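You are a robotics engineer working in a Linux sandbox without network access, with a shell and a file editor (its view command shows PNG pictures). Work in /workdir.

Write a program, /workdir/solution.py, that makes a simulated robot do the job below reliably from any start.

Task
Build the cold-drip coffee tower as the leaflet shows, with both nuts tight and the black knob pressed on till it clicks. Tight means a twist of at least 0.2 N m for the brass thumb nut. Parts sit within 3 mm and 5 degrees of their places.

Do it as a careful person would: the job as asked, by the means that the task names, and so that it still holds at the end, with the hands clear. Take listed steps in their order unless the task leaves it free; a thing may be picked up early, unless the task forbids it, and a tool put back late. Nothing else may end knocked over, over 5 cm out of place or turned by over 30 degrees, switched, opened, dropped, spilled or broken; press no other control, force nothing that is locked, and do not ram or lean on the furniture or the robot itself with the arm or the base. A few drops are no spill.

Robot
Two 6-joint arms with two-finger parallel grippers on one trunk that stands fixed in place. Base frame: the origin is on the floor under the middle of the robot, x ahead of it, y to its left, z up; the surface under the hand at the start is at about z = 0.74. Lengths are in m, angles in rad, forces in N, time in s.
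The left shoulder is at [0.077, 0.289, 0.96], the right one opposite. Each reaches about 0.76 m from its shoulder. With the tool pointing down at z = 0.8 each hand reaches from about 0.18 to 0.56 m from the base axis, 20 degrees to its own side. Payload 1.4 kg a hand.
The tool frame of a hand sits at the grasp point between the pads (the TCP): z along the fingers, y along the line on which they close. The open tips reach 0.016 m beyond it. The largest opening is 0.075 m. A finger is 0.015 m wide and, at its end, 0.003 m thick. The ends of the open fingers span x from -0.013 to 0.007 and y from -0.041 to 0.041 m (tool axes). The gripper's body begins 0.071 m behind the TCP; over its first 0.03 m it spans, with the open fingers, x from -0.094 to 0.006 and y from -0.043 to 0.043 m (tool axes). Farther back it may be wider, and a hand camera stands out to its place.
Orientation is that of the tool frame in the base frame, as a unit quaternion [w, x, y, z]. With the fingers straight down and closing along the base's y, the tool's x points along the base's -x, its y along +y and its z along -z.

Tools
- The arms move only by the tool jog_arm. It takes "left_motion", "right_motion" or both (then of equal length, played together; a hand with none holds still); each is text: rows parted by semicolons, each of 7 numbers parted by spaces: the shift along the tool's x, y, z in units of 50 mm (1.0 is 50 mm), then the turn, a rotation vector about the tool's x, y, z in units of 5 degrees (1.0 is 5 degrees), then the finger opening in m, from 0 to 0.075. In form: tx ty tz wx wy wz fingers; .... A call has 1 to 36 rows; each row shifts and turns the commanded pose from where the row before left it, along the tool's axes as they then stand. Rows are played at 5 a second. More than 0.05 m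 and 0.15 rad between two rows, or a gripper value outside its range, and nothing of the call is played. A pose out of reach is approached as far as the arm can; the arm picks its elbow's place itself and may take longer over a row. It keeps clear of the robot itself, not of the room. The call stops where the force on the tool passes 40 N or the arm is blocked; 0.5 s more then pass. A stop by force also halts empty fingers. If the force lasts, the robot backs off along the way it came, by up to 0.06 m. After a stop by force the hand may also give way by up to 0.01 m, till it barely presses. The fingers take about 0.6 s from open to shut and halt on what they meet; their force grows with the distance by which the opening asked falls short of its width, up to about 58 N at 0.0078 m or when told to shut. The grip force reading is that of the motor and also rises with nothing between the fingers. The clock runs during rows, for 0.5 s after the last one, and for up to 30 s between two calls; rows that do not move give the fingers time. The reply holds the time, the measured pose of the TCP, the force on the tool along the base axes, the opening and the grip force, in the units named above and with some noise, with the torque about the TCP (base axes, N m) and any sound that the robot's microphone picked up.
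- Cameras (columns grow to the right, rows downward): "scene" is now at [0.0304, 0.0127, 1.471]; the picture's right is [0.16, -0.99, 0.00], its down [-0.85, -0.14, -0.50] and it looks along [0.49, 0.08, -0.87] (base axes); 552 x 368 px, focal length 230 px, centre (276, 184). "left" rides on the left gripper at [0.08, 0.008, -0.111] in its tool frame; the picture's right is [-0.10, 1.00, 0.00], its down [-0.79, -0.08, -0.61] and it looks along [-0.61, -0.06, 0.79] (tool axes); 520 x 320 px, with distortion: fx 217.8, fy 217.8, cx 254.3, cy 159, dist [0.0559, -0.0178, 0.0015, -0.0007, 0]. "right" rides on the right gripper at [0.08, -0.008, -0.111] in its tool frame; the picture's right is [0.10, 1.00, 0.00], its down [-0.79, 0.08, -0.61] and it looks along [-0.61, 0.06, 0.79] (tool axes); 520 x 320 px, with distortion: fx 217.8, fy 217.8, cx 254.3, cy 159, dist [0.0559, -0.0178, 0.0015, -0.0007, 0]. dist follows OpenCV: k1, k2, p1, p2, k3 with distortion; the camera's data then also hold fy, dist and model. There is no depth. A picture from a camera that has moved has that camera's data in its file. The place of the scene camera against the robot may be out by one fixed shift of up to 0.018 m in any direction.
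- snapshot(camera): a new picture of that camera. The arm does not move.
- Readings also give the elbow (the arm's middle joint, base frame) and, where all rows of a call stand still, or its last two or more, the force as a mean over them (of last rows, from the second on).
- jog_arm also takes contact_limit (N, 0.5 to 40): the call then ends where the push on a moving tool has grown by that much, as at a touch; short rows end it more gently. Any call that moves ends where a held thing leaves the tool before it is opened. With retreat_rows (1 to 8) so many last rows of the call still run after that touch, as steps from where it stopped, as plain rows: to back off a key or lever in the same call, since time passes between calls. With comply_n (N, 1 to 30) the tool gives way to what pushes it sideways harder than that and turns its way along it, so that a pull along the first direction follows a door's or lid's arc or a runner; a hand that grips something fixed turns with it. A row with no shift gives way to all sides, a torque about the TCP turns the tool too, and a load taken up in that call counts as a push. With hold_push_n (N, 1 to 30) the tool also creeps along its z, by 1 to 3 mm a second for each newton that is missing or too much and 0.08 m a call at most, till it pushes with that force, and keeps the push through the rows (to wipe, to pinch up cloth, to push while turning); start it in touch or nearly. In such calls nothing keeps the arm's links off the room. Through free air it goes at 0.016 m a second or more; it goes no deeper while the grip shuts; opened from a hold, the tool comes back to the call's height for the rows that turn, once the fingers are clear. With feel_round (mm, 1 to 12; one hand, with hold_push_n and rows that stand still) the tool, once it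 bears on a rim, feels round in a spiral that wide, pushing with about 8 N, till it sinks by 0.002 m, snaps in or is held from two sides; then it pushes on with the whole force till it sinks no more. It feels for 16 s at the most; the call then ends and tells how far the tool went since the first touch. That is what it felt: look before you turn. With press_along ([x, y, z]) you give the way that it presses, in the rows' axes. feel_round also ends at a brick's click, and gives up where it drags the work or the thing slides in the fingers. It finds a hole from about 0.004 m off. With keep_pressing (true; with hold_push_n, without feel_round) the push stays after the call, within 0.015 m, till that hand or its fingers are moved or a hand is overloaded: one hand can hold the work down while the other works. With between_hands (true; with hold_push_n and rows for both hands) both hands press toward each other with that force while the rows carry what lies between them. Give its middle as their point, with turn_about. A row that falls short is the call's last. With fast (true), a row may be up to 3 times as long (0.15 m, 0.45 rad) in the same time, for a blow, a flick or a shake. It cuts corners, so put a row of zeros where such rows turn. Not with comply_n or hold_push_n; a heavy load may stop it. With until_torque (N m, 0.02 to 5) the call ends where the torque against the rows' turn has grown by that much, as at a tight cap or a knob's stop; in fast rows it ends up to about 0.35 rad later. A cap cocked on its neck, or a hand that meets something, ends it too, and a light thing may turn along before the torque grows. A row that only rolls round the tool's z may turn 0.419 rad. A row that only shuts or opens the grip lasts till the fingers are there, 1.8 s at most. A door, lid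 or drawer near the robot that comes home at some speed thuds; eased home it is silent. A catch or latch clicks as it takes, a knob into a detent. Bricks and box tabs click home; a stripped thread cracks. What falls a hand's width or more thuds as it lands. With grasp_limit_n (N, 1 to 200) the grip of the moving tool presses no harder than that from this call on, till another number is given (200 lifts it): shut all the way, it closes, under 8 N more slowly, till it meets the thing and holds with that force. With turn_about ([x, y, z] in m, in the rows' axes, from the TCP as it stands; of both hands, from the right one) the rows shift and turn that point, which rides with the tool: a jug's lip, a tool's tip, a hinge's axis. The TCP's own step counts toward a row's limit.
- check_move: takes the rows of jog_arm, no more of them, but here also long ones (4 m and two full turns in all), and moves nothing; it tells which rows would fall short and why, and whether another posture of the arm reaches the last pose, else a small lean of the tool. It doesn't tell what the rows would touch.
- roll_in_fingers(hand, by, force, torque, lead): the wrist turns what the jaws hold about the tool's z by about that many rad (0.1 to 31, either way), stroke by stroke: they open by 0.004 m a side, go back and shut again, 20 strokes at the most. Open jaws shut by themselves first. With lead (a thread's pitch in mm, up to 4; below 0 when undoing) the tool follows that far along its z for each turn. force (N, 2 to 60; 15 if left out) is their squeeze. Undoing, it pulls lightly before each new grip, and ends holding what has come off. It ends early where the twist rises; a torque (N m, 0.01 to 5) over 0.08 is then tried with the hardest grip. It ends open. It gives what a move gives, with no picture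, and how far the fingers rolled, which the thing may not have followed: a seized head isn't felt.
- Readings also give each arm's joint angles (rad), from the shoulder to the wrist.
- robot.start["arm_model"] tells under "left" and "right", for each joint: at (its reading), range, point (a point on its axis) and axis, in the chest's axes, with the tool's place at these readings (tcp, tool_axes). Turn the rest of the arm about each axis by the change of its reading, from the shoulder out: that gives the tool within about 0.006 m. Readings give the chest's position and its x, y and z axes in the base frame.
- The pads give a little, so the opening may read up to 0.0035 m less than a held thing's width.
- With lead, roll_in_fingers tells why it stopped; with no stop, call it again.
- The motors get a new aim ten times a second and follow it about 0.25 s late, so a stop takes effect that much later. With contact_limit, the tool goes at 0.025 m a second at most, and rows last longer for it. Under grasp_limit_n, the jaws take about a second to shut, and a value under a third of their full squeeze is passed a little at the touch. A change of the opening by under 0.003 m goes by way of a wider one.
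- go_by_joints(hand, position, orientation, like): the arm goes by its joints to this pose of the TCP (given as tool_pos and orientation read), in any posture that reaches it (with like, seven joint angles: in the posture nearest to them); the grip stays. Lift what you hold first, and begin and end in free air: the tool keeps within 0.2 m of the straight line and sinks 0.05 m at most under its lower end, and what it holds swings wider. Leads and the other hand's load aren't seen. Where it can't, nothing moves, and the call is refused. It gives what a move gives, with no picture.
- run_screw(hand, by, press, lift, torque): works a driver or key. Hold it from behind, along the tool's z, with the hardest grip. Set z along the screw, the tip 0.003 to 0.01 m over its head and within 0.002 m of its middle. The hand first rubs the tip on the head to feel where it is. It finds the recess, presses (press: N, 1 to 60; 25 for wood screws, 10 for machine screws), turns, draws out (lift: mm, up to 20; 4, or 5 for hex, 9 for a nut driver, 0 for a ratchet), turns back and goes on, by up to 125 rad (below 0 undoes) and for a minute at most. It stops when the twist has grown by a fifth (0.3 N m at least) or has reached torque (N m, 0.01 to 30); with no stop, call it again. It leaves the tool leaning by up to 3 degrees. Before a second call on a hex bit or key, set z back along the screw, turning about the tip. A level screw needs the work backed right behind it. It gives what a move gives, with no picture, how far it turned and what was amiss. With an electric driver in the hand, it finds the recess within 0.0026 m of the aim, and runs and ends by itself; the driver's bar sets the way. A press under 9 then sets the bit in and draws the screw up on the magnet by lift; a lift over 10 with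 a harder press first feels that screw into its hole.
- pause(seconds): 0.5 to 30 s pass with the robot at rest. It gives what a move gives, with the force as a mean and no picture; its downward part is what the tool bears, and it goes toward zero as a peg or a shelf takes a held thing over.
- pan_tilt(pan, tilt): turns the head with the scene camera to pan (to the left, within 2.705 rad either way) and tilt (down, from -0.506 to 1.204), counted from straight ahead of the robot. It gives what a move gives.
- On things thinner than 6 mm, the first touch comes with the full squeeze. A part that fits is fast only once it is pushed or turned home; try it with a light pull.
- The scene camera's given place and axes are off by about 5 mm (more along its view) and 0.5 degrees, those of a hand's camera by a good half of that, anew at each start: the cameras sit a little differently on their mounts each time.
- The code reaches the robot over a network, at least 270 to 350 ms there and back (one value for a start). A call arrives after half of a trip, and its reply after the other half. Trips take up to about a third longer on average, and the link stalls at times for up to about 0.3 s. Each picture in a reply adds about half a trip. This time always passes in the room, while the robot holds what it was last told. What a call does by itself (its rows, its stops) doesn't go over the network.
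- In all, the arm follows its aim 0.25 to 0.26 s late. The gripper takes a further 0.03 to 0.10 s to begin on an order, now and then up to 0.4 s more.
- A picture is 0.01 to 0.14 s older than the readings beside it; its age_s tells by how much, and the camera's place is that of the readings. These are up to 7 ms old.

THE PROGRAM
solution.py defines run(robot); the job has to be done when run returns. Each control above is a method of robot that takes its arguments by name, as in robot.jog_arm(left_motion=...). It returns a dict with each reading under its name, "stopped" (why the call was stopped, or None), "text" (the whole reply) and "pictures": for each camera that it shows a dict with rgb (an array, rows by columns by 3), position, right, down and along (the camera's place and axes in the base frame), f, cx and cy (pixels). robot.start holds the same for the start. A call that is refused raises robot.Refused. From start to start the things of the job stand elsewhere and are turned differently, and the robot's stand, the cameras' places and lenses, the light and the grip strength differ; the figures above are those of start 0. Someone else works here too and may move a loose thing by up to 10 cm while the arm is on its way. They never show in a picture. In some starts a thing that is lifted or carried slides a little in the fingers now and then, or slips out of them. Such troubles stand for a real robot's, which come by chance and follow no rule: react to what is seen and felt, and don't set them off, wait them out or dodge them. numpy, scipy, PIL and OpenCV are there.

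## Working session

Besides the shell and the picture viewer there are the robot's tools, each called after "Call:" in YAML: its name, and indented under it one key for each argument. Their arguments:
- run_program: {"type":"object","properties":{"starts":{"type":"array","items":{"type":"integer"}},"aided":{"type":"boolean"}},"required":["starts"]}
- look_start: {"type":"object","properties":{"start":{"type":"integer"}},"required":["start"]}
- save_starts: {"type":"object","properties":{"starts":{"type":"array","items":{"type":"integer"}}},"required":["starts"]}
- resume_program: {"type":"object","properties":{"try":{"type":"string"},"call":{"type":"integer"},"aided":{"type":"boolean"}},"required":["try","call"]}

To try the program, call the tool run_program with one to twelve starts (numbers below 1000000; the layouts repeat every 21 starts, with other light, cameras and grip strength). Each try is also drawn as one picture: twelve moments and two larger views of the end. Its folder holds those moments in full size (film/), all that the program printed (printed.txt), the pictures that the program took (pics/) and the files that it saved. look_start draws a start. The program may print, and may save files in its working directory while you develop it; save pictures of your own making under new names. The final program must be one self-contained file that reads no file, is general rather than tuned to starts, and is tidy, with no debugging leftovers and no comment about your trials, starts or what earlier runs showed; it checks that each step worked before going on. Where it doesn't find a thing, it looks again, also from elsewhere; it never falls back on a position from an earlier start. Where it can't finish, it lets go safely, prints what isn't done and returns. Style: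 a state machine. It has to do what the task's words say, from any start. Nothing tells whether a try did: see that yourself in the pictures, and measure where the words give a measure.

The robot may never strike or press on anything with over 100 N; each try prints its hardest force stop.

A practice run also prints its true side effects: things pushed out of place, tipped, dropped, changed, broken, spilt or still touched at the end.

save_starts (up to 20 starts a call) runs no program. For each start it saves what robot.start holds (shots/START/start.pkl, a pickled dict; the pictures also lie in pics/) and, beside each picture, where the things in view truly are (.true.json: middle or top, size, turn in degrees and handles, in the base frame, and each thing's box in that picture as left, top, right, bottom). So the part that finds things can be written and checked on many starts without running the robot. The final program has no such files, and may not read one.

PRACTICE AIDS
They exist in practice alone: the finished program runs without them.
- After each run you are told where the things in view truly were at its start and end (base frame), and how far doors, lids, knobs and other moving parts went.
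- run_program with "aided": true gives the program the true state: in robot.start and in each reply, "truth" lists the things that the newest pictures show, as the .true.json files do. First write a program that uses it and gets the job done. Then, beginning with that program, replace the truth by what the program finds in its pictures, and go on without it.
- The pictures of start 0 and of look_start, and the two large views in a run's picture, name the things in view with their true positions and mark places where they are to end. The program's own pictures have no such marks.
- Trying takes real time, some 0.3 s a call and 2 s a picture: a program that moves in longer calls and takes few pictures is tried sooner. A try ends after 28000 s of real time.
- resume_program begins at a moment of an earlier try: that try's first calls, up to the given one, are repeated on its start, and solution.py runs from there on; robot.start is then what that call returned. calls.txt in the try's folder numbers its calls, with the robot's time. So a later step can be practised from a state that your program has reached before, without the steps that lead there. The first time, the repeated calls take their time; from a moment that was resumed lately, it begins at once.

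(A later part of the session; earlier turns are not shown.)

```bash
cd /workdir; cat src/d_view.py src/e_world.py
```

```text
# ---------------------------------------------------------------- pictures

EDGE_BINS = 8


def hidden(X, eye, occluders):
    """Which points lie behind the occluders, a list of (owner, piece, pose)."""
    out = np.zeros(len(X), bool)
    sight, far = unit(X - eye), norm(X - eye)
    for _, piece, pose in occluders:
        centre = pose.p + pose.R @ piece.centre - eye
        ahead = sight @ centre
        near = ~out & (centre @ centre - ahead ** 2 < piece.bound ** 2) & (abs(ahead - far / 2) < far / 2 + piece.bound)
        if near.any():
            out[near] = piece.hides(pose.inward(X[near]), pose.inward(eye))
    return out


class View:
    """One picture with its lens, its gradients, and the camera's pose as best known."""

    def __init__(self, camera, picture):
        self.camera, self.rgb = camera, picture["rgb"]
        self.focal, self.centre = picture["f"], np.array([picture["cx"], picture["cy"]]) - 0.5
        self.dist = np.array(picture.get("dist", np.zeros(5)))
        axes = np.array([picture["right"], picture["down"], picture["along"]]).T
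        self.given = self.pose = Pose(picture["position"], Rotation.from_matrix(axes).as_matrix())
        self.height, self.width = self.rgb.shape[:2]
        image = self.rgb.astype(np.float32) @ np.float32([[0.4, 0.6, 0.3], [0.6, -0.6, 0.3], [0.2, 0, -0.6]])
        image = cv2.GaussianBlur(image, (0, 0), 0.6)
        self.gx, self.gy = cv2.Scharr(image, -1, 1, 0, scale=1 / 32), cv2.Scharr(image, -1, 0, 1, scale=1 / 32)
        self.faint = 1.2 + 2 * np.percentile(norm(self.gx[::3, ::3]), 35)
        self.maps = {}
        self.occluders, self.posture = [], None

    def project(self, X):
        Y = self.pose.inward(X)
        depth = np.maximum(Y[..., 2], 1e-3)
        x, y = Y[..., 0] / depth, Y[..., 1] / depth
        r2 = np.minimum(x * x + y * y, 3)
        k1, k2, p1, p2, _ = self.dist
        s = 1 + k1 * r2 + k2 * r2 * r2
        return np.stack([x * s + 2 * p1 * x * y + p2 * (r2 + 2 * x * x),
                         y * s + 2 * p2 * x * y + p1 * (r2 + 2 * y * y)], -1) * self.focal + self.centre

    def pixel_jacobian(self, X):
        Y = self.pose.inward(X)
        J = np.zeros((len(X), 2, 3))
        J[:, 0, 0] = J[:, 1, 1] = self.focal / Y[:, 2]
        J[:, :, 2] = -self.focal * Y[:, :2] / Y[:, 2:] ** 2
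        return J @ self.pose.R.T

    def shows(self, X, rim=3):
        uv = self.project(X)
        return ((uv > rim) & (uv < [self.width - 1 - rim, self.height - 1 - rim])).all(-1) & (
            self.pose.inward(X)[..., 2] > 0.025)

    def normals(self, X, tangent):
        along = unit(self.project(X + tangent * 1e-4) - self.project(X))
        return np.stack([-along[..., 1], along[..., 0]], -1)

    def pixels(self, uv):
        """Row and column of the nearest pixel inside the picture."""
        return (np.clip(uv[..., 1] + 0.5, 0, self.height - 1).astype(np.intp),
                np.clip(uv[..., 0] + 0.5, 0, self.width - 1).astype(np.intp))

    def nearest_edge(self, uv, normal, reach):
        """Offset along each normal to the likeliest edge within about reach pixels, and how clear that edge is."""
        steps = np.arange(-int(5 * reach) - 3, int(5 * reach) + 4) * 0.5
        line = uv[:, None] + steps[:, None] * normal[:, None]
        aside = np.c_[-normal[:, 1], normal[:, 0]][:, None]
        spots = np.vstack([line - aside, line, line + aside]).astype(np.float32)
        gx, gy = (cv2.remap(g, spots, None, cv2.INTER_CUBIC, borderMode=cv2.BORDER_REPLICATE)
                  .reshape(3, len(uv), -1, 3).mean(0) for g in (self.gx, self.gy))
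        nx, ny = normal[:, 0, None, None], normal[:, 1, None, None]
        across, along = norm(gx * nx + gy * ny), norm(gy * nx - gx * ny)
        middle = across[:, 2:-2]
        peak = (middle >= across[:, 1:-3]) & (middle > across[:, 3:-1]) & (along[:, 2:-2] < 0.5 * middle + 0.5)
        clear = middle ** 2 / (middle ** 2 + self.faint ** 2)
        score = peak * clear * middle ** 0.3 * np.exp(-0.5 * (steps[2:-2] / reach) ** 2)
        i, j = np.arange(len(uv)), score.argmax(1)
        a, b, c = across[i, j + 1], across[i, j + 2], across[i, j + 3]
        found = score[i, j] > 0
        offset = steps[j + 2] + 0.25 * (a - c) / np.minimum(a - 2 * b + c, -1e-6)
        return np.where(found, offset, 0), np.where(found, clear[i, j], 0)

    def edge_map(self, blur):
        """For each edge direction, about 1 on an edge and below 0 amid clutter."""
        if not self.maps:
            xx, yy, xy = (np.einsum("ijk,ijk->ij", a, b) for a, b in ((self.gx, self.gx), (self.gy, self.gy),
                                                                      (self.gx, self.gy)))
            power = np.sqrt((xx - yy) ** 2 + 4 * xy ** 2)
            angle, size = np.arctan2(2 * xy, xx - yy) / 2, np.sqrt(power)
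            dx, dy = (np.int16(16 * size * f(angle)) for f in (np.cos, np.sin))
            rows, columns = np.nonzero(cv2.Canny(dx, dy, 8 * self.faint, 8 * self.faint, L2gradient=True))
            clear = power[rows, columns] / (power[rows, columns] + 2 * self.faint ** 2)
            off = wrap(angle[rows, columns] - np.arange(EDGE_BINS)[:, None] * np.pi / EDGE_BINS, np.pi)
            self.maps[0] = np.zeros((EDGE_BINS, self.height, self.width), np.float32)
            self.maps[0][:, rows, columns] = clear * np.exp(-0.5 * (off / 0.3) ** 2)
        if blur not in self.maps:
            near = [np.minimum(cv2.GaussianBlur(layer, (0, 0), blur) * 2.5 * blur, 1) for layer in self.maps[0]]
            self.maps[blur] = np.array([layer - cv2.blur(layer, (int(6 * blur) + 9,) * 2) for layer in near])
        return self.maps[blur]

    def edge_support(self, uv, normal, blur):
        bins = np.round(np.arctan2(normal[..., 1], normal[..., 0]) / np.pi * EDGE_BINS).astype(int) % EDGE_BINS
        return self.edge_map(blur)[(bins, *self.pixels(uv))]

    def hidden(self, X, skip=()):
        return hidden(X, self.pose.p, [entry for entry in self.occluders if entry[0] not in skip])

    def outline(self, pieces, pose, spacing=3.0):
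        """The pieces' outline in their own frame, with points about spacing pixels apart."""
        eye = pose.inward(self.pose.p)
        step = spacing * max(norm(eye), 0.08) / self.focal
        return tuple(np.concatenate(column) for column in zip(*(piece.edges(eye, step) for piece in pieces)))


# ---------------------------------------------------------------- the estimate of robot and parts

ORIGIN = np.array([0.4, 0.1, 0.85])
Q_MIDDLE = np.array([0.3, 0.2, 1.9, 0.7, 1.57, 0.0])
LOCAL_ERROR = 1.0e-3
ARM_SPREAD = np.concatenate([
    [0.035] * 6,                                # zero of each joint
    [0.005] * 6,                                # sag for each N m of load
    [0.006] * 6,                                # scale of each joint
    [0.002, 0.001, 0.001, 0.001, 0.002, 0.002],  # play
    [LOCAL_ERROR] * 6,                          # what is left, alike in nearby postures
    [0.004] * 3, [0.008, 0.008, 0.001],         # the arm's foot
    [0.0025] * 3, [0.004] * 3])                 # the camera's mount
ARM_SIZE = len(ARM_SPREAD)
LOCAL, FOOT, MOUNT = slice(24, 30), slice(30, 36), slice(36, 42)
SCENE_SPREAD = [0.012] * 3 + [0.008] * 3
BODY_SLOTS = 24


def spread(flat, height, tilt, yaw):
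    return np.array([flat, flat, height, tilt, tilt, yaw])


def twist_map(R, point):
    """Turns a shift and a turn about point, both along the axes R, into a twist about ORIGIN."""
    return np.block([[R, np.cross(point - ORIGIN, R.T).T], [np.zeros((3, 3)), R]])


class Body:
    """A part with its pose in the frame of its parent: the room (None), another body or a hand."""

    def __init__(self, kind, pieces, slot=None, parent=None, pose=Pose()):
        self.kind, self.pieces, self.slot, self.parent, self.pose = kind, pieces, slot, parent, pose
        self.known, self.built = slot is None, False
        self.round = kind not in ("base", "shelf", "rack", "leaflet")


class Joints:
    """One arm's newest readings."""

    def __init__(self, hand):
        self.q, self.play, self.opening, self.mount = None, np.zeros(6), 0.075, None
        self.fingers = [Body("finger", finger_pieces(side, "slider" if side == SIDE[hand] else "plain"), parent=hand)
                        for side in (1, -1)]
        self.palm = Body("palm", hand_pieces(hand), parent=hand)

    def set_opening(self, opening):
        self.opening = opening
        for side, finger in zip((1, -1), self.fingers):
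            finger.pose = Pose((0, side * opening / 2, 0))


class Sighting:
    """The visible outline of one body in one view."""

    def __init__(self, world, view, body):
        self.body, self.view = body, view
        pose = world.pose(body)
        X, tangent, normal = view.outline(body.pieces, pose)
        placed = pose.outward(X + 3e-4 * normal)
        keep = view.shows(placed)
        keep[keep] = ~view.hidden(placed[keep], world.seen_through(body, view))
        self.X, self.tangent = X[keep], tangent[keep]
        self.share = keep.mean() if len(keep) else 0
        self.fit = 0.0

    def place(self, world):
        pose = world.pose(self.body)
        X = pose.outward(self.X)
        self.uv, self.normal = self.view.project(X), self.view.normals(X, self.tangent @ pose.R.T)
        J = self.view.pixel_jacobian(X)
        self.motion = np.concatenate([J, np.cross((X - ORIGIN)[:, None], J)], 2)
        return self

    def relate(self, world):
        """Adds how body and camera move against each other with each entry of the state."""
        self.relative = world.twist(self.body) - world.camera_twist(self.view)
        return self.place(world)

    def measure(self, reach):
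        """Information on the twist between body and camera, less what a slightly wrong shape could explain."""
        offset, clear = self.view.nearest_edge(self.uv, self.normal, reach)
        self.fit = float(np.mean(np.minimum(1.5 * clear, 1) * np.exp(-0.5 * (offset / 0.8) ** 2)))
        weight = clear / (1 + (offset / (0.6 * reach)) ** 2) ** 2 / 0.5 ** 2
        rows = np.einsum("ni,nij->nj", self.normal, self.motion)
        outward = np.sign(((self.uv - self.uv.mean(0)) * self.normal).sum(1))
        rows = np.c_[rows, 0.12 * self.normal, 0.2 * outward, 0.12 * MM * rows[:, :3]]
        A, b = rows.T @ (rows * weight[:, None]), rows.T @ (weight * offset)
        gain = A[:6, 6:] @ np.linalg.inv(A[6:, 6:] + np.eye(6))
        return A[:6, :6] - gain @ A[6:, :6], b[:6] - gain @ b[6:]


class World:
    """An iterated Kalman filter over both arms' errors, the cameras' mounts and the poses of the parts."""

    def __init__(self, start):
        self.rng = np.random.default_rng(0)
        self.offset = {"left": 0, "right": ARM_SIZE, "scene": 2 * ARM_SIZE}
        self.x = np.zeros(2 * ARM_SIZE + 6)
        self.P = np.diag(np.r_[ARM_SPREAD, ARM_SPREAD, SCENE_SPREAD, np.full(6 * BODY_SLOTS, 1e-6)] ** 2)
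        self.bodies, self.table = [], None
        self.arms = {hand: Joints(hand) for hand in SIDE}
        self.read(start)
        for hand, arm in self.arms.items():
            arm.mount = forward(hand, arm.q).inverse() @ View(hand, start["pictures"][hand]).given

    # -- readings

    def read(self, reply):
        for hand, arm in self.arms.items():
            q = np.delete(reply[hand + "_joint angles"], 2)
            tool = forward(hand, q)
            J = jacobian(hand, q, tool.p)[:3]
            miss = np.array(reply[hand + "_tool_pos"]) - tool.p
            self.move_joints(hand, q + J.T @ np.linalg.solve(J @ J.T + 0.01 * np.eye(3), miss))
            arm.set_opening(reply[hand + "_opening"])

    def move_joints(self, hand, q):
        arm = self.arms[hand]
        step = 0 * q if arm.q is None else q - arm.q
        arm.q, arm.play = q, np.clip(arm.play + step / 0.003, -1, 1)
        way = norm(step)
        self.fade(hand, np.exp(-way / 0.4 - min(way, 0.01) * 5))

    def fade(self, hand, keep):
        """Lets the arm's local error forget its past."""
        i = np.arange(ARM_SIZE)[LOCAL] + self.offset[hand]
        self.x[i] *= keep
        self.P[i] *= keep
        self.P[:, i] *= keep
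        self.P[i, i] += (1 - keep ** 2) * LOCAL_ERROR ** 2

    # -- poses

    def errors(self, hand):
        return self.x[self.offset[hand]:self.offset[hand] + ARM_SIZE]

    def joint_terms(self, hand, q):
        return np.stack([1 + 0 * q, gravity_torque(hand, q), q - Q_MIDDLE, self.arms[hand].play + 0 * q, 1 + 0 * q], -2)

    def joint_error(self, hand, q):
        return (self.joint_terms(hand, q) * self.errors(hand)[:30].reshape(5, 6)).sum(-2)

    def foot(self, hand):
        shift, R = self.errors(hand)[FOOT][:3], rot(self.errors(hand)[FOOT][3:])
        return Pose(shoulder(hand) + shift - R @ shoulder(hand), R)

    def tool(self, hand, q=None):
        """Where the tool truly is at these readings."""
        q = self.arms[hand].q if q is None else q
        return self.foot(hand) @ forward(hand, q + self.joint_error(hand, q))

    def readings_for(self, hand, tool):
        """The joint readings at which the tool is truly at this pose."""
        true = inverse(hand, self.foot(hand).inverse() @ tool)
        return true - self.joint_error(hand, true - self.errors(hand)[:6])

    def pose(self, frame):
        if frame is None:
            return Pose()
        return self.tool(frame) if isinstance(frame, str) else self.pose(frame.parent) @ frame.pose

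    def twist(self, frame):
        """How the frame moves with each entry of the state."""
        if frame is None:
            return np.zeros((6, len(self.P)))
        if isinstance(frame, str):
            T, q, at = self.twist(None), self.arms[frame].q, self.offset[frame]
            T[:, at:at + 30] = np.hstack([jacobian(frame, q + self.joint_error(frame, q), ORIGIN) * term
                                          for term in self.joint_terms(frame, q)])
            T[:, at + 30:at + 36] = twist_map(np.eye(3), shoulder(frame))
            return T
        T = self.twist(frame.parent)
        if frame.slot is not None:
            T[:, frame.slot:frame.slot + 6] = twist_map(self.pose(frame.parent).R, self.pose(frame).p)
        return T

    def camera_pose(self, camera, given=None):
        if camera == "scene":
            return Pose(given.p + self.x[-6:-3], rot(self.x[-3:]) @ given.R)
        return self.tool(camera) @ self.mount(camera)

    def mount(self, hand):
        error, nominal = self.errors(hand)[MOUNT], self.arms[hand].mount
        return Pose(nominal.p + error[:3], rot(error[3:]) @ nominal.R)

    def camera_twist(self, view):
        scene = view.camera == "scene"
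        T, at = self.twist(None if scene else view.camera), self.offset[view.camera] + (0 if scene else MOUNT.start)
        T[:, at:at + 6] = twist_map(np.eye(3) if scene else self.tool(view.camera).R, view.pose.p)
        return T

    def doubt(self, body, other, point):
        """Standard deviations along the room's axes of a point on one frame against another frame."""
        rows = np.c_[np.eye(3), np.cross(np.eye(3), point - ORIGIN).T] @ (self.twist(body) - self.twist(other))
        return np.sqrt(np.diag(rows @ self.P @ rows.T))

    # -- parts

    def add(self, kind):
        self.bodies.append(Body(kind, SHAPES[kind], len(self.x) + 6 * len(self.bodies)))
        return self.bodies[-1]

    def put(self, body, parent, pose, sigma):
        """Forgets where the body was and starts it anew."""
        body.parent, body.pose, body.known = parent, pose, True
        i = slice(body.slot, body.slot + 6)
        self.P[i] = self.P[:, i] = 0
        self.P[i, i] = np.diag(np.square(sigma))

    def loosen(self, body, sigma):
        """Allows for the body having moved by about sigma."""
        i = np.arange(body.slot, body.slot + 6)
        self.P[i, i] += np.square(sigma)

    def save(self):
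        return self.x.copy(), self.P.copy(), [(body.parent, body.pose, body.known) for body in self.bodies]

    def restore(self, saved):
        self.x, self.P = saved[0].copy(), saved[1].copy()
        for body, state in zip(self.bodies, saved[2]):
            body.parent, body.pose, body.known = state

    def of_kind(self, kind):
        return [body for body in self.bodies if body.kind == kind]

    def present(self):
        return [body for body in self.bodies
                if body.known and (not isinstance(body.parent, Body) or body.parent.known)]

    def seen_through(self, body, view):
        """The bodies that do not cover this one."""
        if body.kind == "finger":
            return [*self.arms[view.camera].fingers, self.arms[view.camera].palm]
        return [other for other in self.bodies if (body.kind, other.kind) in (("filter", "amber"), ("needle", "flask"))]

    def robot_pieces(self, hand):
        arm = self.arms[hand]
        out = [(hand, Limb(*limb), self.foot(hand)) for limb in arm_limbs(hand, arm.q + self.joint_error(hand, arm.q))]
        return out + self.pieces(arm.fingers + [arm.palm])

    def pieces(self, bodies):
        poses = [self.pose(body) for body in bodies]
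        return [(body, piece, pose) for body, pose in zip(bodies, poses) for piece in body.pieces if piece.solid]

    def stage(self, view):
        """Gives the view its camera's pose and all that can cover something in it."""
        view.pose = self.camera_pose(view.camera, view.given)
        view.occluders = [(None, PLATE, Pose())] + self.pieces(self.present())
        for hand in SIDE:
            pieces = self.robot_pieces(hand)
            view.occluders += [entry for entry in pieces if hand != view.camera or not isinstance(entry[1], Limb)]

    def restage(self, view):
        """The same for a view that was taken before the arms last moved."""
        now = self.posture()
        self.set_posture(view.posture)
        self.stage(view)
        self.set_posture(now)

    def posture(self):
        return {hand: (arm.q, arm.opening) for hand, arm in self.arms.items()}

    def set_posture(self, posture):
        for hand, (q, opening) in posture.items():
            self.arms[hand].q = q
            self.arms[hand].set_opening(opening)

    def view(self, camera, picture):
        """A view of a new picture, whose camera data give the joints more finely than the readings do."""
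        view = View(camera, picture)
        if camera in SIDE:
            self.move_joints(camera, inverse(camera, view.given @ self.arms[camera].mount.inverse()))
        view.posture = self.posture()
        return view

    # -- fitting a picture

    def nudge(self, step, view):
        self.x += step[:len(self.x)]
        for body in self.bodies:
            own = step[body.slot:body.slot + 6]
            body.pose = Pose(body.pose.p + own[:3], rot(own[3:]) @ body.pose.R)
        view.pose = self.camera_pose(view.camera, view.given)

    def sightings(self, view, only=None):
        self.stage(view)
        bodies = only or self.present() + self.bare_fingers(view.camera)
        found = [Sighting(self, view, body) for body in bodies if self.in_front(view, body)]
        return [sighting for sighting in found if len(sighting.X) >= 10]

    def bare_fingers(self, camera):
        """The fingers show where the camera sits on the hand, when they are well open and empty."""
        bare = camera in SIDE and self.arms[camera].opening > 0.06 and all(b.parent != camera for b in self.bodies)
        return self.arms[camera].fingers if bare else []

    def in_front(self, view, body):
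        x, y, z = view.pose.inward(self.pose(body).p)
        room = 0.25 if body.kind in ("base", "leaflet") else 0.12
        return z > -room / 2 and abs(x) < 1.3 * z + 1.5 * room and abs(y) < 0.9 * z + 1.5 * room

    def search(self, view, sightings, root):
        """Tries many states along the directions that blur these outlines most.

        root is a square root of the covariance. Returns the best step, and root without those directions.
        """
        for sighting in sightings:
            sighting.relate(self)
        count = sum(len(sighting.X) for sighting in sightings)
        every = count // 350 + 1
        motion = np.vstack([s.motion[::every].reshape(-1, 6) @ (s.relative @ root) for s in sightings])
        _, size, ways = np.linalg.svd(motion, full_matrices=False)
        size = size / np.sqrt(len(motion) / 2)
        if size[0] < 0.9:
            return np.zeros(len(root)), root
        ways = ways[:min(7, (size > 0.5).sum())]
        size, motion = size[:len(ways)], (motion @ ways.T).astype(np.float32)
        uv, normal = (np.vstack([getattr(s, name)[::every] for s in sightings]) for name in ("uv", "normal"))
        best, width = np.zeros((1, len(ways))), np.ones(len(ways))
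        for blur in (4.0, 2.0, 2.0, 1.0, 1.0)[0 if size[0] > 6 else 1 if size[0] > 2 else 3:]:
            tries = best[self.rng.integers(len(best), size=900)] + self.rng.normal(size=(900, len(ways))) * width
            tries = np.vstack([best, tries])
            moved = uv.astype(np.float32) + (tries.astype(np.float32) @ motion.T).reshape(len(tries), -1, 2)
            score = 60 * view.edge_support(moved, normal, blur).mean(1) - 0.5 * (tries ** 2).sum(1)
            best, width = tries[np.argsort(-score)[:12]], np.minimum(0.6 * width, 0.9 * blur / size)
        return root @ ways.T @ best[0], root - root @ ways.T @ ways

    def see(self, view, only=None):
        """Corrects the state by one picture, and tells for each body in sight how well its outline fits."""
        total, root = np.zeros(len(self.P)), np.linalg.cholesky(self.P + 1e-13 * np.eye(len(self.P)))
        sightings = self.sightings(view, only)
        groups = [[s for s in sightings if s.body.kind == "finger"],
                  [s for s in sightings if s.body.kind != "finger" and s.body.parent not in SIDE]]
        for group in groups + [[s] for s in sorted(sightings, key=lambda s: -len(s.X)) if len(s.X) >= 20]:
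            if group:
                step, root = self.search(view, group, root)
                self.nudge(step, view)
                total += step
        if total.any():
            sightings = self.sightings(view, only)
        for reach, least in ((1.6, 0), (1.2, 0), (1.0, 0.3), (1.0, 0.4)):
            A, b = np.zeros_like(self.P), np.zeros(len(self.P))
            for sighting in sightings:
                sighting.relate(self)
                information, pull = sighting.measure(reach)
                if sighting.fit >= least:
                    A += sighting.relative.T @ information @ sighting.relative
                    b += sighting.relative.T @ pull
            posterior = np.linalg.solve(np.eye(len(A)) + self.P @ A, self.P)
            step = posterior @ (b + A @ total) - total
            self.nudge(step, view)
            total += step
        self.P = (posterior + posterior.T) / 2
        self.stage(view)
        return {sighting.body: sighting for sighting in sightings}
```

```bash
cd /workdir; cat src/f_find.py src/g_room.py
```

```text
# ---------------------------------------------------------------- finding parts on the table

def ring(radius, height, count=10):
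    return [(radius * np.cos(a), radius * np.sin(a), height) for a in np.arange(count) * 2 * np.pi / count]


def lattice(xs, ys, height):
    return [(x, y, height) for x in xs for y in ys]


# Mean and spread of brightness, red against green and blue against green, all relative to the table's green.
COLOURS = {
    "green": ((0, 0, 0), (0.35, 0.04, 0.035)), "paper": ((0.55, 0.15, 0.04), (0.25, 0.04, 0.04)),
    "walnut": ((-0.31, 0.31, -0.02), (0.2, 0.07, 0.05)), "cherry": ((-0.24, 0.43, -0.11), (0.28, 0.08, 0.08)),
    "birch": ((0.16, 0.29, -0.19), (0.3, 0.06, 0.06)), "cork": ((0.02, 0.37, -0.29), (0.2, 0.04, 0.05)),
    "brass": ((0.08, 0.33, -0.48), (0.3, 0.06, 0.19)), "black": ((-0.6, 0.14, 0.09), (0.22, 0.05, 0.04)),
    "amber": ((-0.16, 0.48, -0.29), (0.2, 0.11, 0.11)), "blue": ((0.05, -0.11, 0.31), (0.25, 0.08, 0.09)),
    "glass": ((0.18, -0.01, 0.05), (0.2, 0.04, 0.025)), "white": ((0.58, 0.13, 0.06), (0.16, 0.03, 0.025)),
    "steel": ((0.32, 0.1, 0.09), (0.18, 0.03, 0.025)), "ceramic": ((0.4, 0.16, 0.01), (0.2, 0.03, 0.025)),
}
# Where each part shows which colour, in the order in which the parts are sought.
PROBES = {
    "leaflet": [("paper", [(x, 0.577 * z, z) for x in range(-200, 201, 25) for z in (12, 60, 130)]),
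                ("green", lattice((-250, -240, -230, -220, 220, 230, 240, 250), (-5, 10), 0))],
    "base": [("walnut", lattice((-72, -48, 48, 72), (-38, -20, 20, 38), 18) + ring(18, 18, 4)), ("brass", ring(33, 22))],
    "rack": [("birch", lattice((-35, 0, 40, 68), (-36, 0, 36), 8)),
             ("cherry", [(x, y, z) for x, y in PEGS for z in (45, 70, 92)])],
    "shelf": [("walnut", lattice((-70, -48, -26, 26, 48, 70), (-22, 22), 9) + lattice((-44, -30, 30, 44), (0,), 9))],
    "flask": [("blue", ring(20, 30) + ring(20, 62))],
    "amber": [("amber", ring(17, 28) + ring(17, 54))],
    "cork": [("cork", ring(24, 9) + ring(11, 9, 5))],
    "lid": [("cherry", ring(24, 11) + ring(14, 11, 5))],
    "funnel": [("white", ring(23, 13))],
    "dish": [("steel", ring(20, 12))],
    "filter": [("ceramic", ring(16, 5))],
    "collar": [("black", ring(20, 14))],
    "nut": [("brass", ring(9, 11))],
    "knob": [("black", ring(6, 11, 5) + ring(6, 21, 5))],
    "carafe": [("glass", ring(20, 14) + ring(20, 44))],
}
GRID = 0.003
GRID_X, GRID_Y = np.arange(0.12, 0.84, GRID), np.arange(-0.36, 0.63, GRID)


def grid_points(height):
    return np.stack(np.broadcast_arrays(GRID_X[:, None], GRID_Y, TABLE_Z + height), -1)


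class Tones:
    """A view's colours against the table's green, where no known thing covers the table."""

    def __init__(self, view):
        self.view, self.spots, self.likeness = view, {}, {}
        columns, rows = np.meshgrid(np.arange(1, view.width, 3.0), np.arange(1, view.height, 3.0))
        lens = np.array([[view.focal, 0, view.centre[0]], [0, view.focal, view.centre[1]], [0, 0, 1]])
        rays = cv2.undistortPoints(np.stack([columns, rows], -1).reshape(-1, 1, 2), lens, view.dist)[:, 0]
        rays = np.c_[rays, np.ones(len(rays))] @ view.pose.R.T
        self.ground = view.pose.p + rays * ((TABLE_Z - view.pose.p[2]) / np.minimum(rays[:, 2:], -0.2))
        self.coarse = columns.shape
        self.mask()
        light = np.log(view.rgb.astype(np.float32) + 12)
        tones = light @ np.float32([[1 / 3, 1, 0], [1 / 3, -1, -1], [1 / 3, 0, 1]])
        middle = (abs(self.ground[:, :2] - [0.42, 0.15]) < [0.2, 0.3]).all(1)
        sample = tones[1::3, 1::3].reshape(-1, 3)[middle & (self.free[1::3, 1::3].ravel() > 0)]
        self.usable = len(sample) > 300
        if self.usable:
            greenness = -sample[:, 1] - 0.5 * sample[:, 2]
            self.tones = tones - np.median(sample[greenness > np.percentile(greenness, 55)], axis=0)

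    def mask(self):
        covered = self.view.hidden(self.ground).reshape(self.coarse).astype(np.uint8)
        covered = cv2.resize(cv2.dilate(covered, np.ones((2, 2))), None, fx=3, fy=3, interpolation=cv2.INTER_NEAREST)
        self.free = np.ones((self.view.height, self.view.width), np.float32)
        self.free[:len(covered), :covered.shape[1]] -= covered[:self.view.height, :self.view.width]

    def on_grid(self, colour, height):
        """How like the colour the grid's points at this height look, and which of them are in plain sight."""
        if colour not in self.likeness:
            mean, sigma = np.float32(COLOURS[colour])
            self.likeness[colour] = np.exp(-0.5 * (((self.tones - mean) / sigma) ** 2).sum(2))
        if height not in self.spots:
            X = grid_points(height * MM)
            self.spots[height] = np.where(self.view.shows(X)[..., None], self.view.project(X), -9).astype(np.float32)
        return np.stack([cv2.remap(layer, self.spots[height], None, cv2.INTER_LINEAR)
                         for layer in (self.likeness[colour] * self.free, self.free)], -1)


class Table:
    """The green table's rectangle; a wall rises from its left edge."""

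    def __init__(self, green):
        green = cv2.morphologyEx(green.astype(np.uint8), cv2.MORPH_OPEN, np.ones((3, 3)))
        _, labels, stats, _ = cv2.connectedComponentsWithStats(cv2.dilate(green, np.ones((11, 11))))
        cells = grid_points(0)[(labels == 1 + stats[1:, 4].argmax()) & (green > 0), :2]
        centre, size, angle = cv2.minAreaRect(cells.astype(np.float32))
        quarter = round(angle / 90)
        self.pose, self.half = standing(*centre, (angle - 90 * quarter) * DEG), np.roll(size, quarter) / 2

    def inside(self, X):
        return (self.half - abs(self.pose.inward(X)[..., :2])).min(-1)

    def wall_gap(self, X):
        return self.half[1] - self.pose.inward(X)[..., 1]


class Finder:
    """Seeks parts that stand on the table in some views: by colour over a grid, then by their outlines."""

    def __init__(self, world, views):
        self.world, self.views = world, views
        for view in views:
            world.restage(view)
        self.tones = [tones for tones in map(Tones, views) if tones.usable]

    def seen(self, colour, height):
        return sum((tones.on_grid(colour, height) for tones in self.tones),
                   np.zeros((len(GRID_X), len(GRID_Y), 2), np.float32))

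    def table(self):
        green = self.seen("green", 0)
        return Table(green[..., 0] > 0.15 + 0.3 * green[..., 1])

    def colour_peaks(self, kind, allowed, count):
        groups = [(self.seen(colour, z), np.array([p for p in points if p[2] == z]) * MM)
                  for colour, points in PROBES[kind] for z in {p[2] for p in points}]
        yaws = {"base": np.arange(0, 180, 10), "shelf": np.arange(0, 180, 10), "rack": np.arange(0, 360, 12),
                "leaflet": np.arange(-120, -59, 4)}.get(kind, np.zeros(1)) * DEG
        scores = []
        for yaw in yaws:
            total, probes = 0, 0
            for layer, points in groups:
                padded = np.pad(layer, ((90, 90), (90, 90), (0, 0)))
                for i, j in 90 + np.round(points @ turn(2, yaw).T / GRID).astype(int)[:, :2]:
                    total, probes = total + padded[i:i + len(GRID_X), j:j + len(GRID_Y)], probes + 1
            scores.append(total[..., 0] / (total[..., 1] + 0.25 * probes))
        score, best = np.max(scores, 0) * allowed, np.argmax(scores, 0)
        peaks = []
        while len(peaks) < count and score.max() > max([0.15] + [0.5 * peak for peak, _ in peaks]):
            i, j = np.unravel_index(score.argmax(), score.shape)
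            peaks.append((score[i, j], standing(GRID_X[i], GRID_Y[j], yaws[best[i, j]])))
            score[max(i - 4, 0):i + 5, max(j - 4, 0):j + 5] = 0
        return peaks

    def sightings(self, family):
        found = []
        for view in self.views:
            others, view.occluders = view.occluders, view.occluders + self.world.pieces(family)
            found += [Sighting(self.world, view, body) for body in family if self.world.in_front(view, body)]
            view.occluders = others
        return [sighting.place(self.world) for sighting in found if len(sighting.X) >= 8]

    def outline_fit(self, family, pose):
        """Shifts and turns the pose to where the outline fits best; gives the fit and that pose."""
        body = family[0]
        body.parent, body.pose = None, pose
        reach = 0.02 if body.kind == "leaflet" else 0.008
        swing = 0 if body.round else 0.06 if body.kind == "leaflet" else 0.12
        sightings = self.sightings(family)
        if not sightings:
            return 0, pose
        best = np.zeros(3)
        for blur, width in ((2.0, 1), (1.0, 0.35), (1.0, 0.12)):
            tries = best + self.world.rng.uniform(-1, 1, (300 if swing else 120, 3)) * [reach, reach, swing] * width
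            twists = (twist_map(np.eye(3), pose.p)[:, [0, 1, 5]] @ tries.T).astype(np.float32)
            score = 0
            for s in sightings:
                every = len(s.X) // 60 + 1
                moved = s.uv[::every] + np.moveaxis(s.motion[::every] @ twists, 2, 0)
                score = score + s.view.edge_support(moved, s.normal[::every], blur).sum(1)
            best = tries[np.argmax(score)]
        body.pose = standing(*(pose.p[:2] + best[:2]), pose.yaw + best[2])
        for sighting in sightings:
            sighting.place(self.world).measure(1.0)
        weights = np.array([min(len(s.X), 40) * s.share for s in sightings])
        return weights @ [s.fit for s in sightings] / (weights.sum() + 2), body.pose

    def find(self, body, allowed):
        """Puts the body where it is found among the allowed cells of the grid; tells whether it was."""
        family = [body] + [other for other in self.world.bodies if other.parent is body and other.known]
        before, allowed = (body.parent, body.pose), allowed.copy()
        for other in self.world.present():
            if other.parent is None:
                near = norm(grid_points(0) - other.pose.p) < other.pieces[0].bound + 0.03
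                X = other.pose.inward(grid_points(0.003)[near])
                allowed[near] &= np.min([piece.distance(X) for piece in other.pieces if piece.solid], 0) > 0.01
        tried = []
        for colour, pose in self.colour_peaks(body.kind, allowed, 5):
            for quarter in range(4 if body.kind == "rack" else 1):
                fit, found = self.outline_fit(family, standing(*pose.p[:2], pose.yaw + quarter * np.pi / 2))
                tried.append((fit * np.sqrt(colour), fit, colour, found))
        body.parent, body.pose = before
        score, fit, colour, pose = max(tried, key=lambda entry: entry[0], default=(0, 0, 0, None))
        self.log = ["%.2f %.2f %.2f" % t[:3] for t in sorted(tried, key=lambda t: -t[0])[:3]]
        if score < 0.2:
            return False
        self.world.put(body, None, pose, spread(0.01, 2e-4, 1e-3, 1e-3 if body.round else 0.05))
        for view in self.views:
            view.occluders = view.occluders + self.world.pieces(family)
        for tones in self.tones:
            tones.mask()
        return True


# ---------------------------------------------------------------- clearance and routes

WIDE = 0.03
JOINT_MARGIN = 0.05


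class Cloud:
    """Balls (x, y, z, radius) that stand for a shape, gathered in clusters."""

    def __init__(self, balls):
        clusters = [balls]
        while len(clusters[0]) > 40:
            clusters = [half for cluster in clusters for half in
                        np.array_split(cluster[cluster[:, np.ptp(cluster[:, :3], axis=0).argmax()].argsort()], 2)]
        self.balls = np.array([np.resize(cluster, clusters[0].shape) for cluster in clusters])
        self.centres = (self.balls[..., :3].min(1) + self.balls[..., :3].max(1)) / 2
        self.radii = (norm(self.balls[..., :3] - self.centres[:, None]) + self.balls[..., 3]).max(1)


def balls_of(pieces, pose, step):
    out = []
    for piece in pieces:
        if piece.solid:
            if not hasattr(piece, "balls"):
                X, radius = (piece.beads(), piece.radius) if isinstance(piece, Limb) else (piece.skin(step), 0)
                piece.balls = np.c_[X, np.full(len(X), radius)]
            out.append(np.c_[pose.outward(piece.balls[:, :3]), piece.balls[:, 3]])
    return np.vstack(out)


class Hand:
    """A hand's shape at some opening, perhaps with a part held at some pose."""

    def __init__(self, world, hand, opening, held=None, pose=None):
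        arm = world.arms[hand]
        balls = np.vstack([balls_of(finger.pieces, Pose((0, side * opening / 2, 0)), 0.008)
                           for side, finger in zip((1, -1), arm.fingers)] + [balls_of(arm.palm.pieces, Pose(), 0.008)])
        self.tips, self.back = Cloud(balls[balls[:, 2] > -0.012]), Cloud(balls[balls[:, 2] <= -0.012])
        self.load = Cloud(balls_of(held.pieces, pose or held.pose, 0.008)) if held else None


class Room:
    """All that one arm has to keep clear of."""

    def __init__(self, world, hand, without=(), alone=False, extra=()):
        self.world, self.hand, self.joint_margin = world, hand, JOINT_MARGIN
        bodies = [body for body in world.present() if body.parent != hand and body not in without]
        self.obstacles = [(piece, pose, 0.0) for _, piece, pose in world.pieces(bodies)]
        if not alone:
            self.obstacles += [(piece, pose, 0.008) for _, piece, pose in [*world.robot_pieces(OTHER[hand]), *extra]]

    @staticmethod
    def lessen(gap, tools, cloud, centres, distance):
        i, c = np.nonzero(distance(centres) - cloud.radii < gap[:, None])
        if len(i):
            np.minimum.at(gap, i, (distance(tools[i].outward(cloud.balls[c, :, :3])) - cloud.balls[c, :, 3]).min(1))

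    def cloud_gap(self, tools, cloud, obstacles, floor=True):
        gap, centres = np.full(len(tools.p), WIDE), tools.outward(cloud.centres)
        reach = cloud.radii.max() + WIDE
        low, high = centres.min((0, 1)) - reach, centres.max((0, 1)) + reach
        for piece, pose, pad in obstacles:
            centre = pose.p + pose.R @ piece.centre
            if norm(centre - np.clip(centre, low, high)) < piece.bound:
                self.lessen(gap, tools, cloud, centres, lambda X: piece.distance(pose.inward(X)) - pad)
        if floor:
            self.lessen(gap, tools, cloud, centres, lambda X: X[..., 2] - TABLE_Z)
        if self.world.table:
            self.lessen(gap, tools, cloud, centres, lambda X: self.world.table.wall_gap(X) - 0.003)
        return gap

    def limb_gap(self, q):
        limbs = arm_limbs(self.hand, q + self.world.joint_error(self.hand, q))
        counts = [int(norm(b - a)[0] / 0.035) + 2 for a, b, _ in limbs]
        beads = self.world.foot(self.hand).outward(
            np.hstack([np.linspace(a, b, count, axis=1) for (a, b, _), count in zip(limbs, counts)]))
        radii = np.repeat([radius for _, _, radius in limbs], counts)
        gap = self.world.table.wall_gap(beads) if self.world.table else np.ones(beads.shape[:2])
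        for piece, pose, pad in self.obstacles:
            if (pose.p + pose.R @ piece.centre)[2] + piece.bound > TABLE_Z + 0.12:
                gap = np.minimum(gap, piece.distance(pose.inward(beads)) - pad)
        return (gap - radii).min(1)

    def gap(self, tools, hand, landing=False):
        """The least clearance at each of the tool's poses; below zero where the arm cannot take it.

        When landing, the fingertips and the load may touch what lies under them.
        """
        out = np.full(len(tools.p), -1.0)
        q = self.world.readings_for(self.hand, tools)
        able = joint_room(q) > self.joint_margin
        if not able.any():
            return out
        tools, q = tools[able], q[able]
        beside = self.obstacles
        if landing:
            lowest = tools.outward(hand.tips.balls[..., :3].reshape(-1, 3))[..., 2].min()
            beside = [(piece, pose, pad) for piece, pose, pad in beside if pad or top_of(piece, pose) > lowest + MM]
        trunk = [(piece, Pose(), 0.008) for piece in TRUNK]
        gaps = [self.limb_gap(q), self.cloud_gap(tools, hand.back, self.obstacles + trunk),
                self.cloud_gap(tools, hand.tips, beside + trunk, not landing),
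                self.cloud_gap(forward(self.hand, q), hand.back, trunk, False)]
        if hand.load and not landing:
            gaps.append(self.cloud_gap(tools, hand.load, self.obstacles + trunk))
        out[able] = np.min(gaps, 0)
        return out

    def waypoints(self, start, goal):
        """Poses that a route may pass: some in line with either end, and some anywhere between and around."""
        rng, out = self.world.rng, []
        for end in (start, goal):
            back = np.arctan2(end.R[0, 1], -end.R[1, 1])
            ways = [turn(2, back + swing) @ [np.cos(rise), 0, np.sin(rise)]
                    for rise in (0, 0.5, 1.0) for swing in (-0.5, 0, 0.5)] + [UP]
            out.append(end.shifted(np.array([length * along for along in ways for length in (0.035, 0.08, 0.14)])))
        poses = blend(start, goal, rng.uniform(size=500))
        p = poses.p + rng.normal(size=(500, 3)) * [0.09, 0.09, 0.07]
        p[:, 2] = np.maximum(p[:, 2], TABLE_Z + 0.12 + 0.06 * rng.uniform(size=500))
        yaw = np.arctan2(*(p - shoulder(self.hand))[:, 1::-1].T) + rng.normal(size=500) * 0.6
        own = np.arctan2(-poses.R[:, 0, 1], poses.R[:, 1, 1])
        swing = np.where(np.arange(500) % 2, wrap(yaw - own), rng.normal(size=500) * 0.2)
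        return join(out + [Pose(p, turn(2, swing) @ poses.R)])

    def route(self, start, goal, hand):
        """Poses from start to goal with straight, clear ways between them, or None."""
        ends = stack([start, goal])
        self.joint_margin = np.clip(joint_room(self.world.readings_for(self.hand, ends)).min() - 0.02, -0.05, JOINT_MARGIN)
        end_gap = self.gap(ends, hand)
        if end_gap[1] < 0:
            return None
        for margin, share, neck in ((0.02, 0.75, 0), (0.014, 0.55, 0.15), (0.007, 0.2, 0.18)):
            def spare(poses):
                need = [min(share * gap, gap - MM) + 0.1 * np.maximum(way(poses, end) - neck, 0)
                        for gap, end in zip(end_gap, (start, goal))]
                return self.gap(poses, hand) - np.minimum(np.maximum(np.minimum(*need), -0.9), margin)

            def clear(a, b):
                return spare(blend(a, b, np.linspace(0, 1, int(way(a, b) / 0.008) + 2))).min() >= 0

            if clear(start, goal):
                return [start, goal]
            nodes = self.waypoints(start, goal)
            nodes = join([ends, nodes[spare(nodes) >= 0][:170]])
            length = way(nodes[:, None], nodes[None, :])
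            cost, tested = length + 0.8 * length ** 2 + 0.03, {}
            cost[0, 1] = cost[1, 0] = np.inf
            while len(tested) < 160:
                total, before = dijkstra(cost, indices=0, return_predecessors=True)
                if np.isinf(total[1]):
                    break
                path = [1]
                while path[0]:
                    path.insert(0, before[path[0]])
                for i, j in sorted(zip(path, path[1:]), key=lambda edge: min(edge) > 1):
                    if (i, j) not in tested:
                        tested[i, j] = clear(nodes[i], nodes[j])
                    if not tested[i, j]:
                        cost[i] += 0.01 * (i > 1)
                        cost[j] += 0.01 * (j > 1)
                        cost[i, j] = cost[j, i] = np.inf
                        break
                else:
                    return shortened([nodes[i] for i in path], clear)
        return None


def shortened(path, clear):
    for i in range(len(path) - 2, 0, -1):
        if clear(path[i - 1], path[i + 1]):
            del path[i]
    return path


def top_of(piece, pose):
    if isinstance(piece, Block):
        return pose.outward(piece.v)[:, 2].max()
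    return pose.p[2] + piece.high * pose.R[2, 2] + piece.radius * np.sin(pose.tilt)
```

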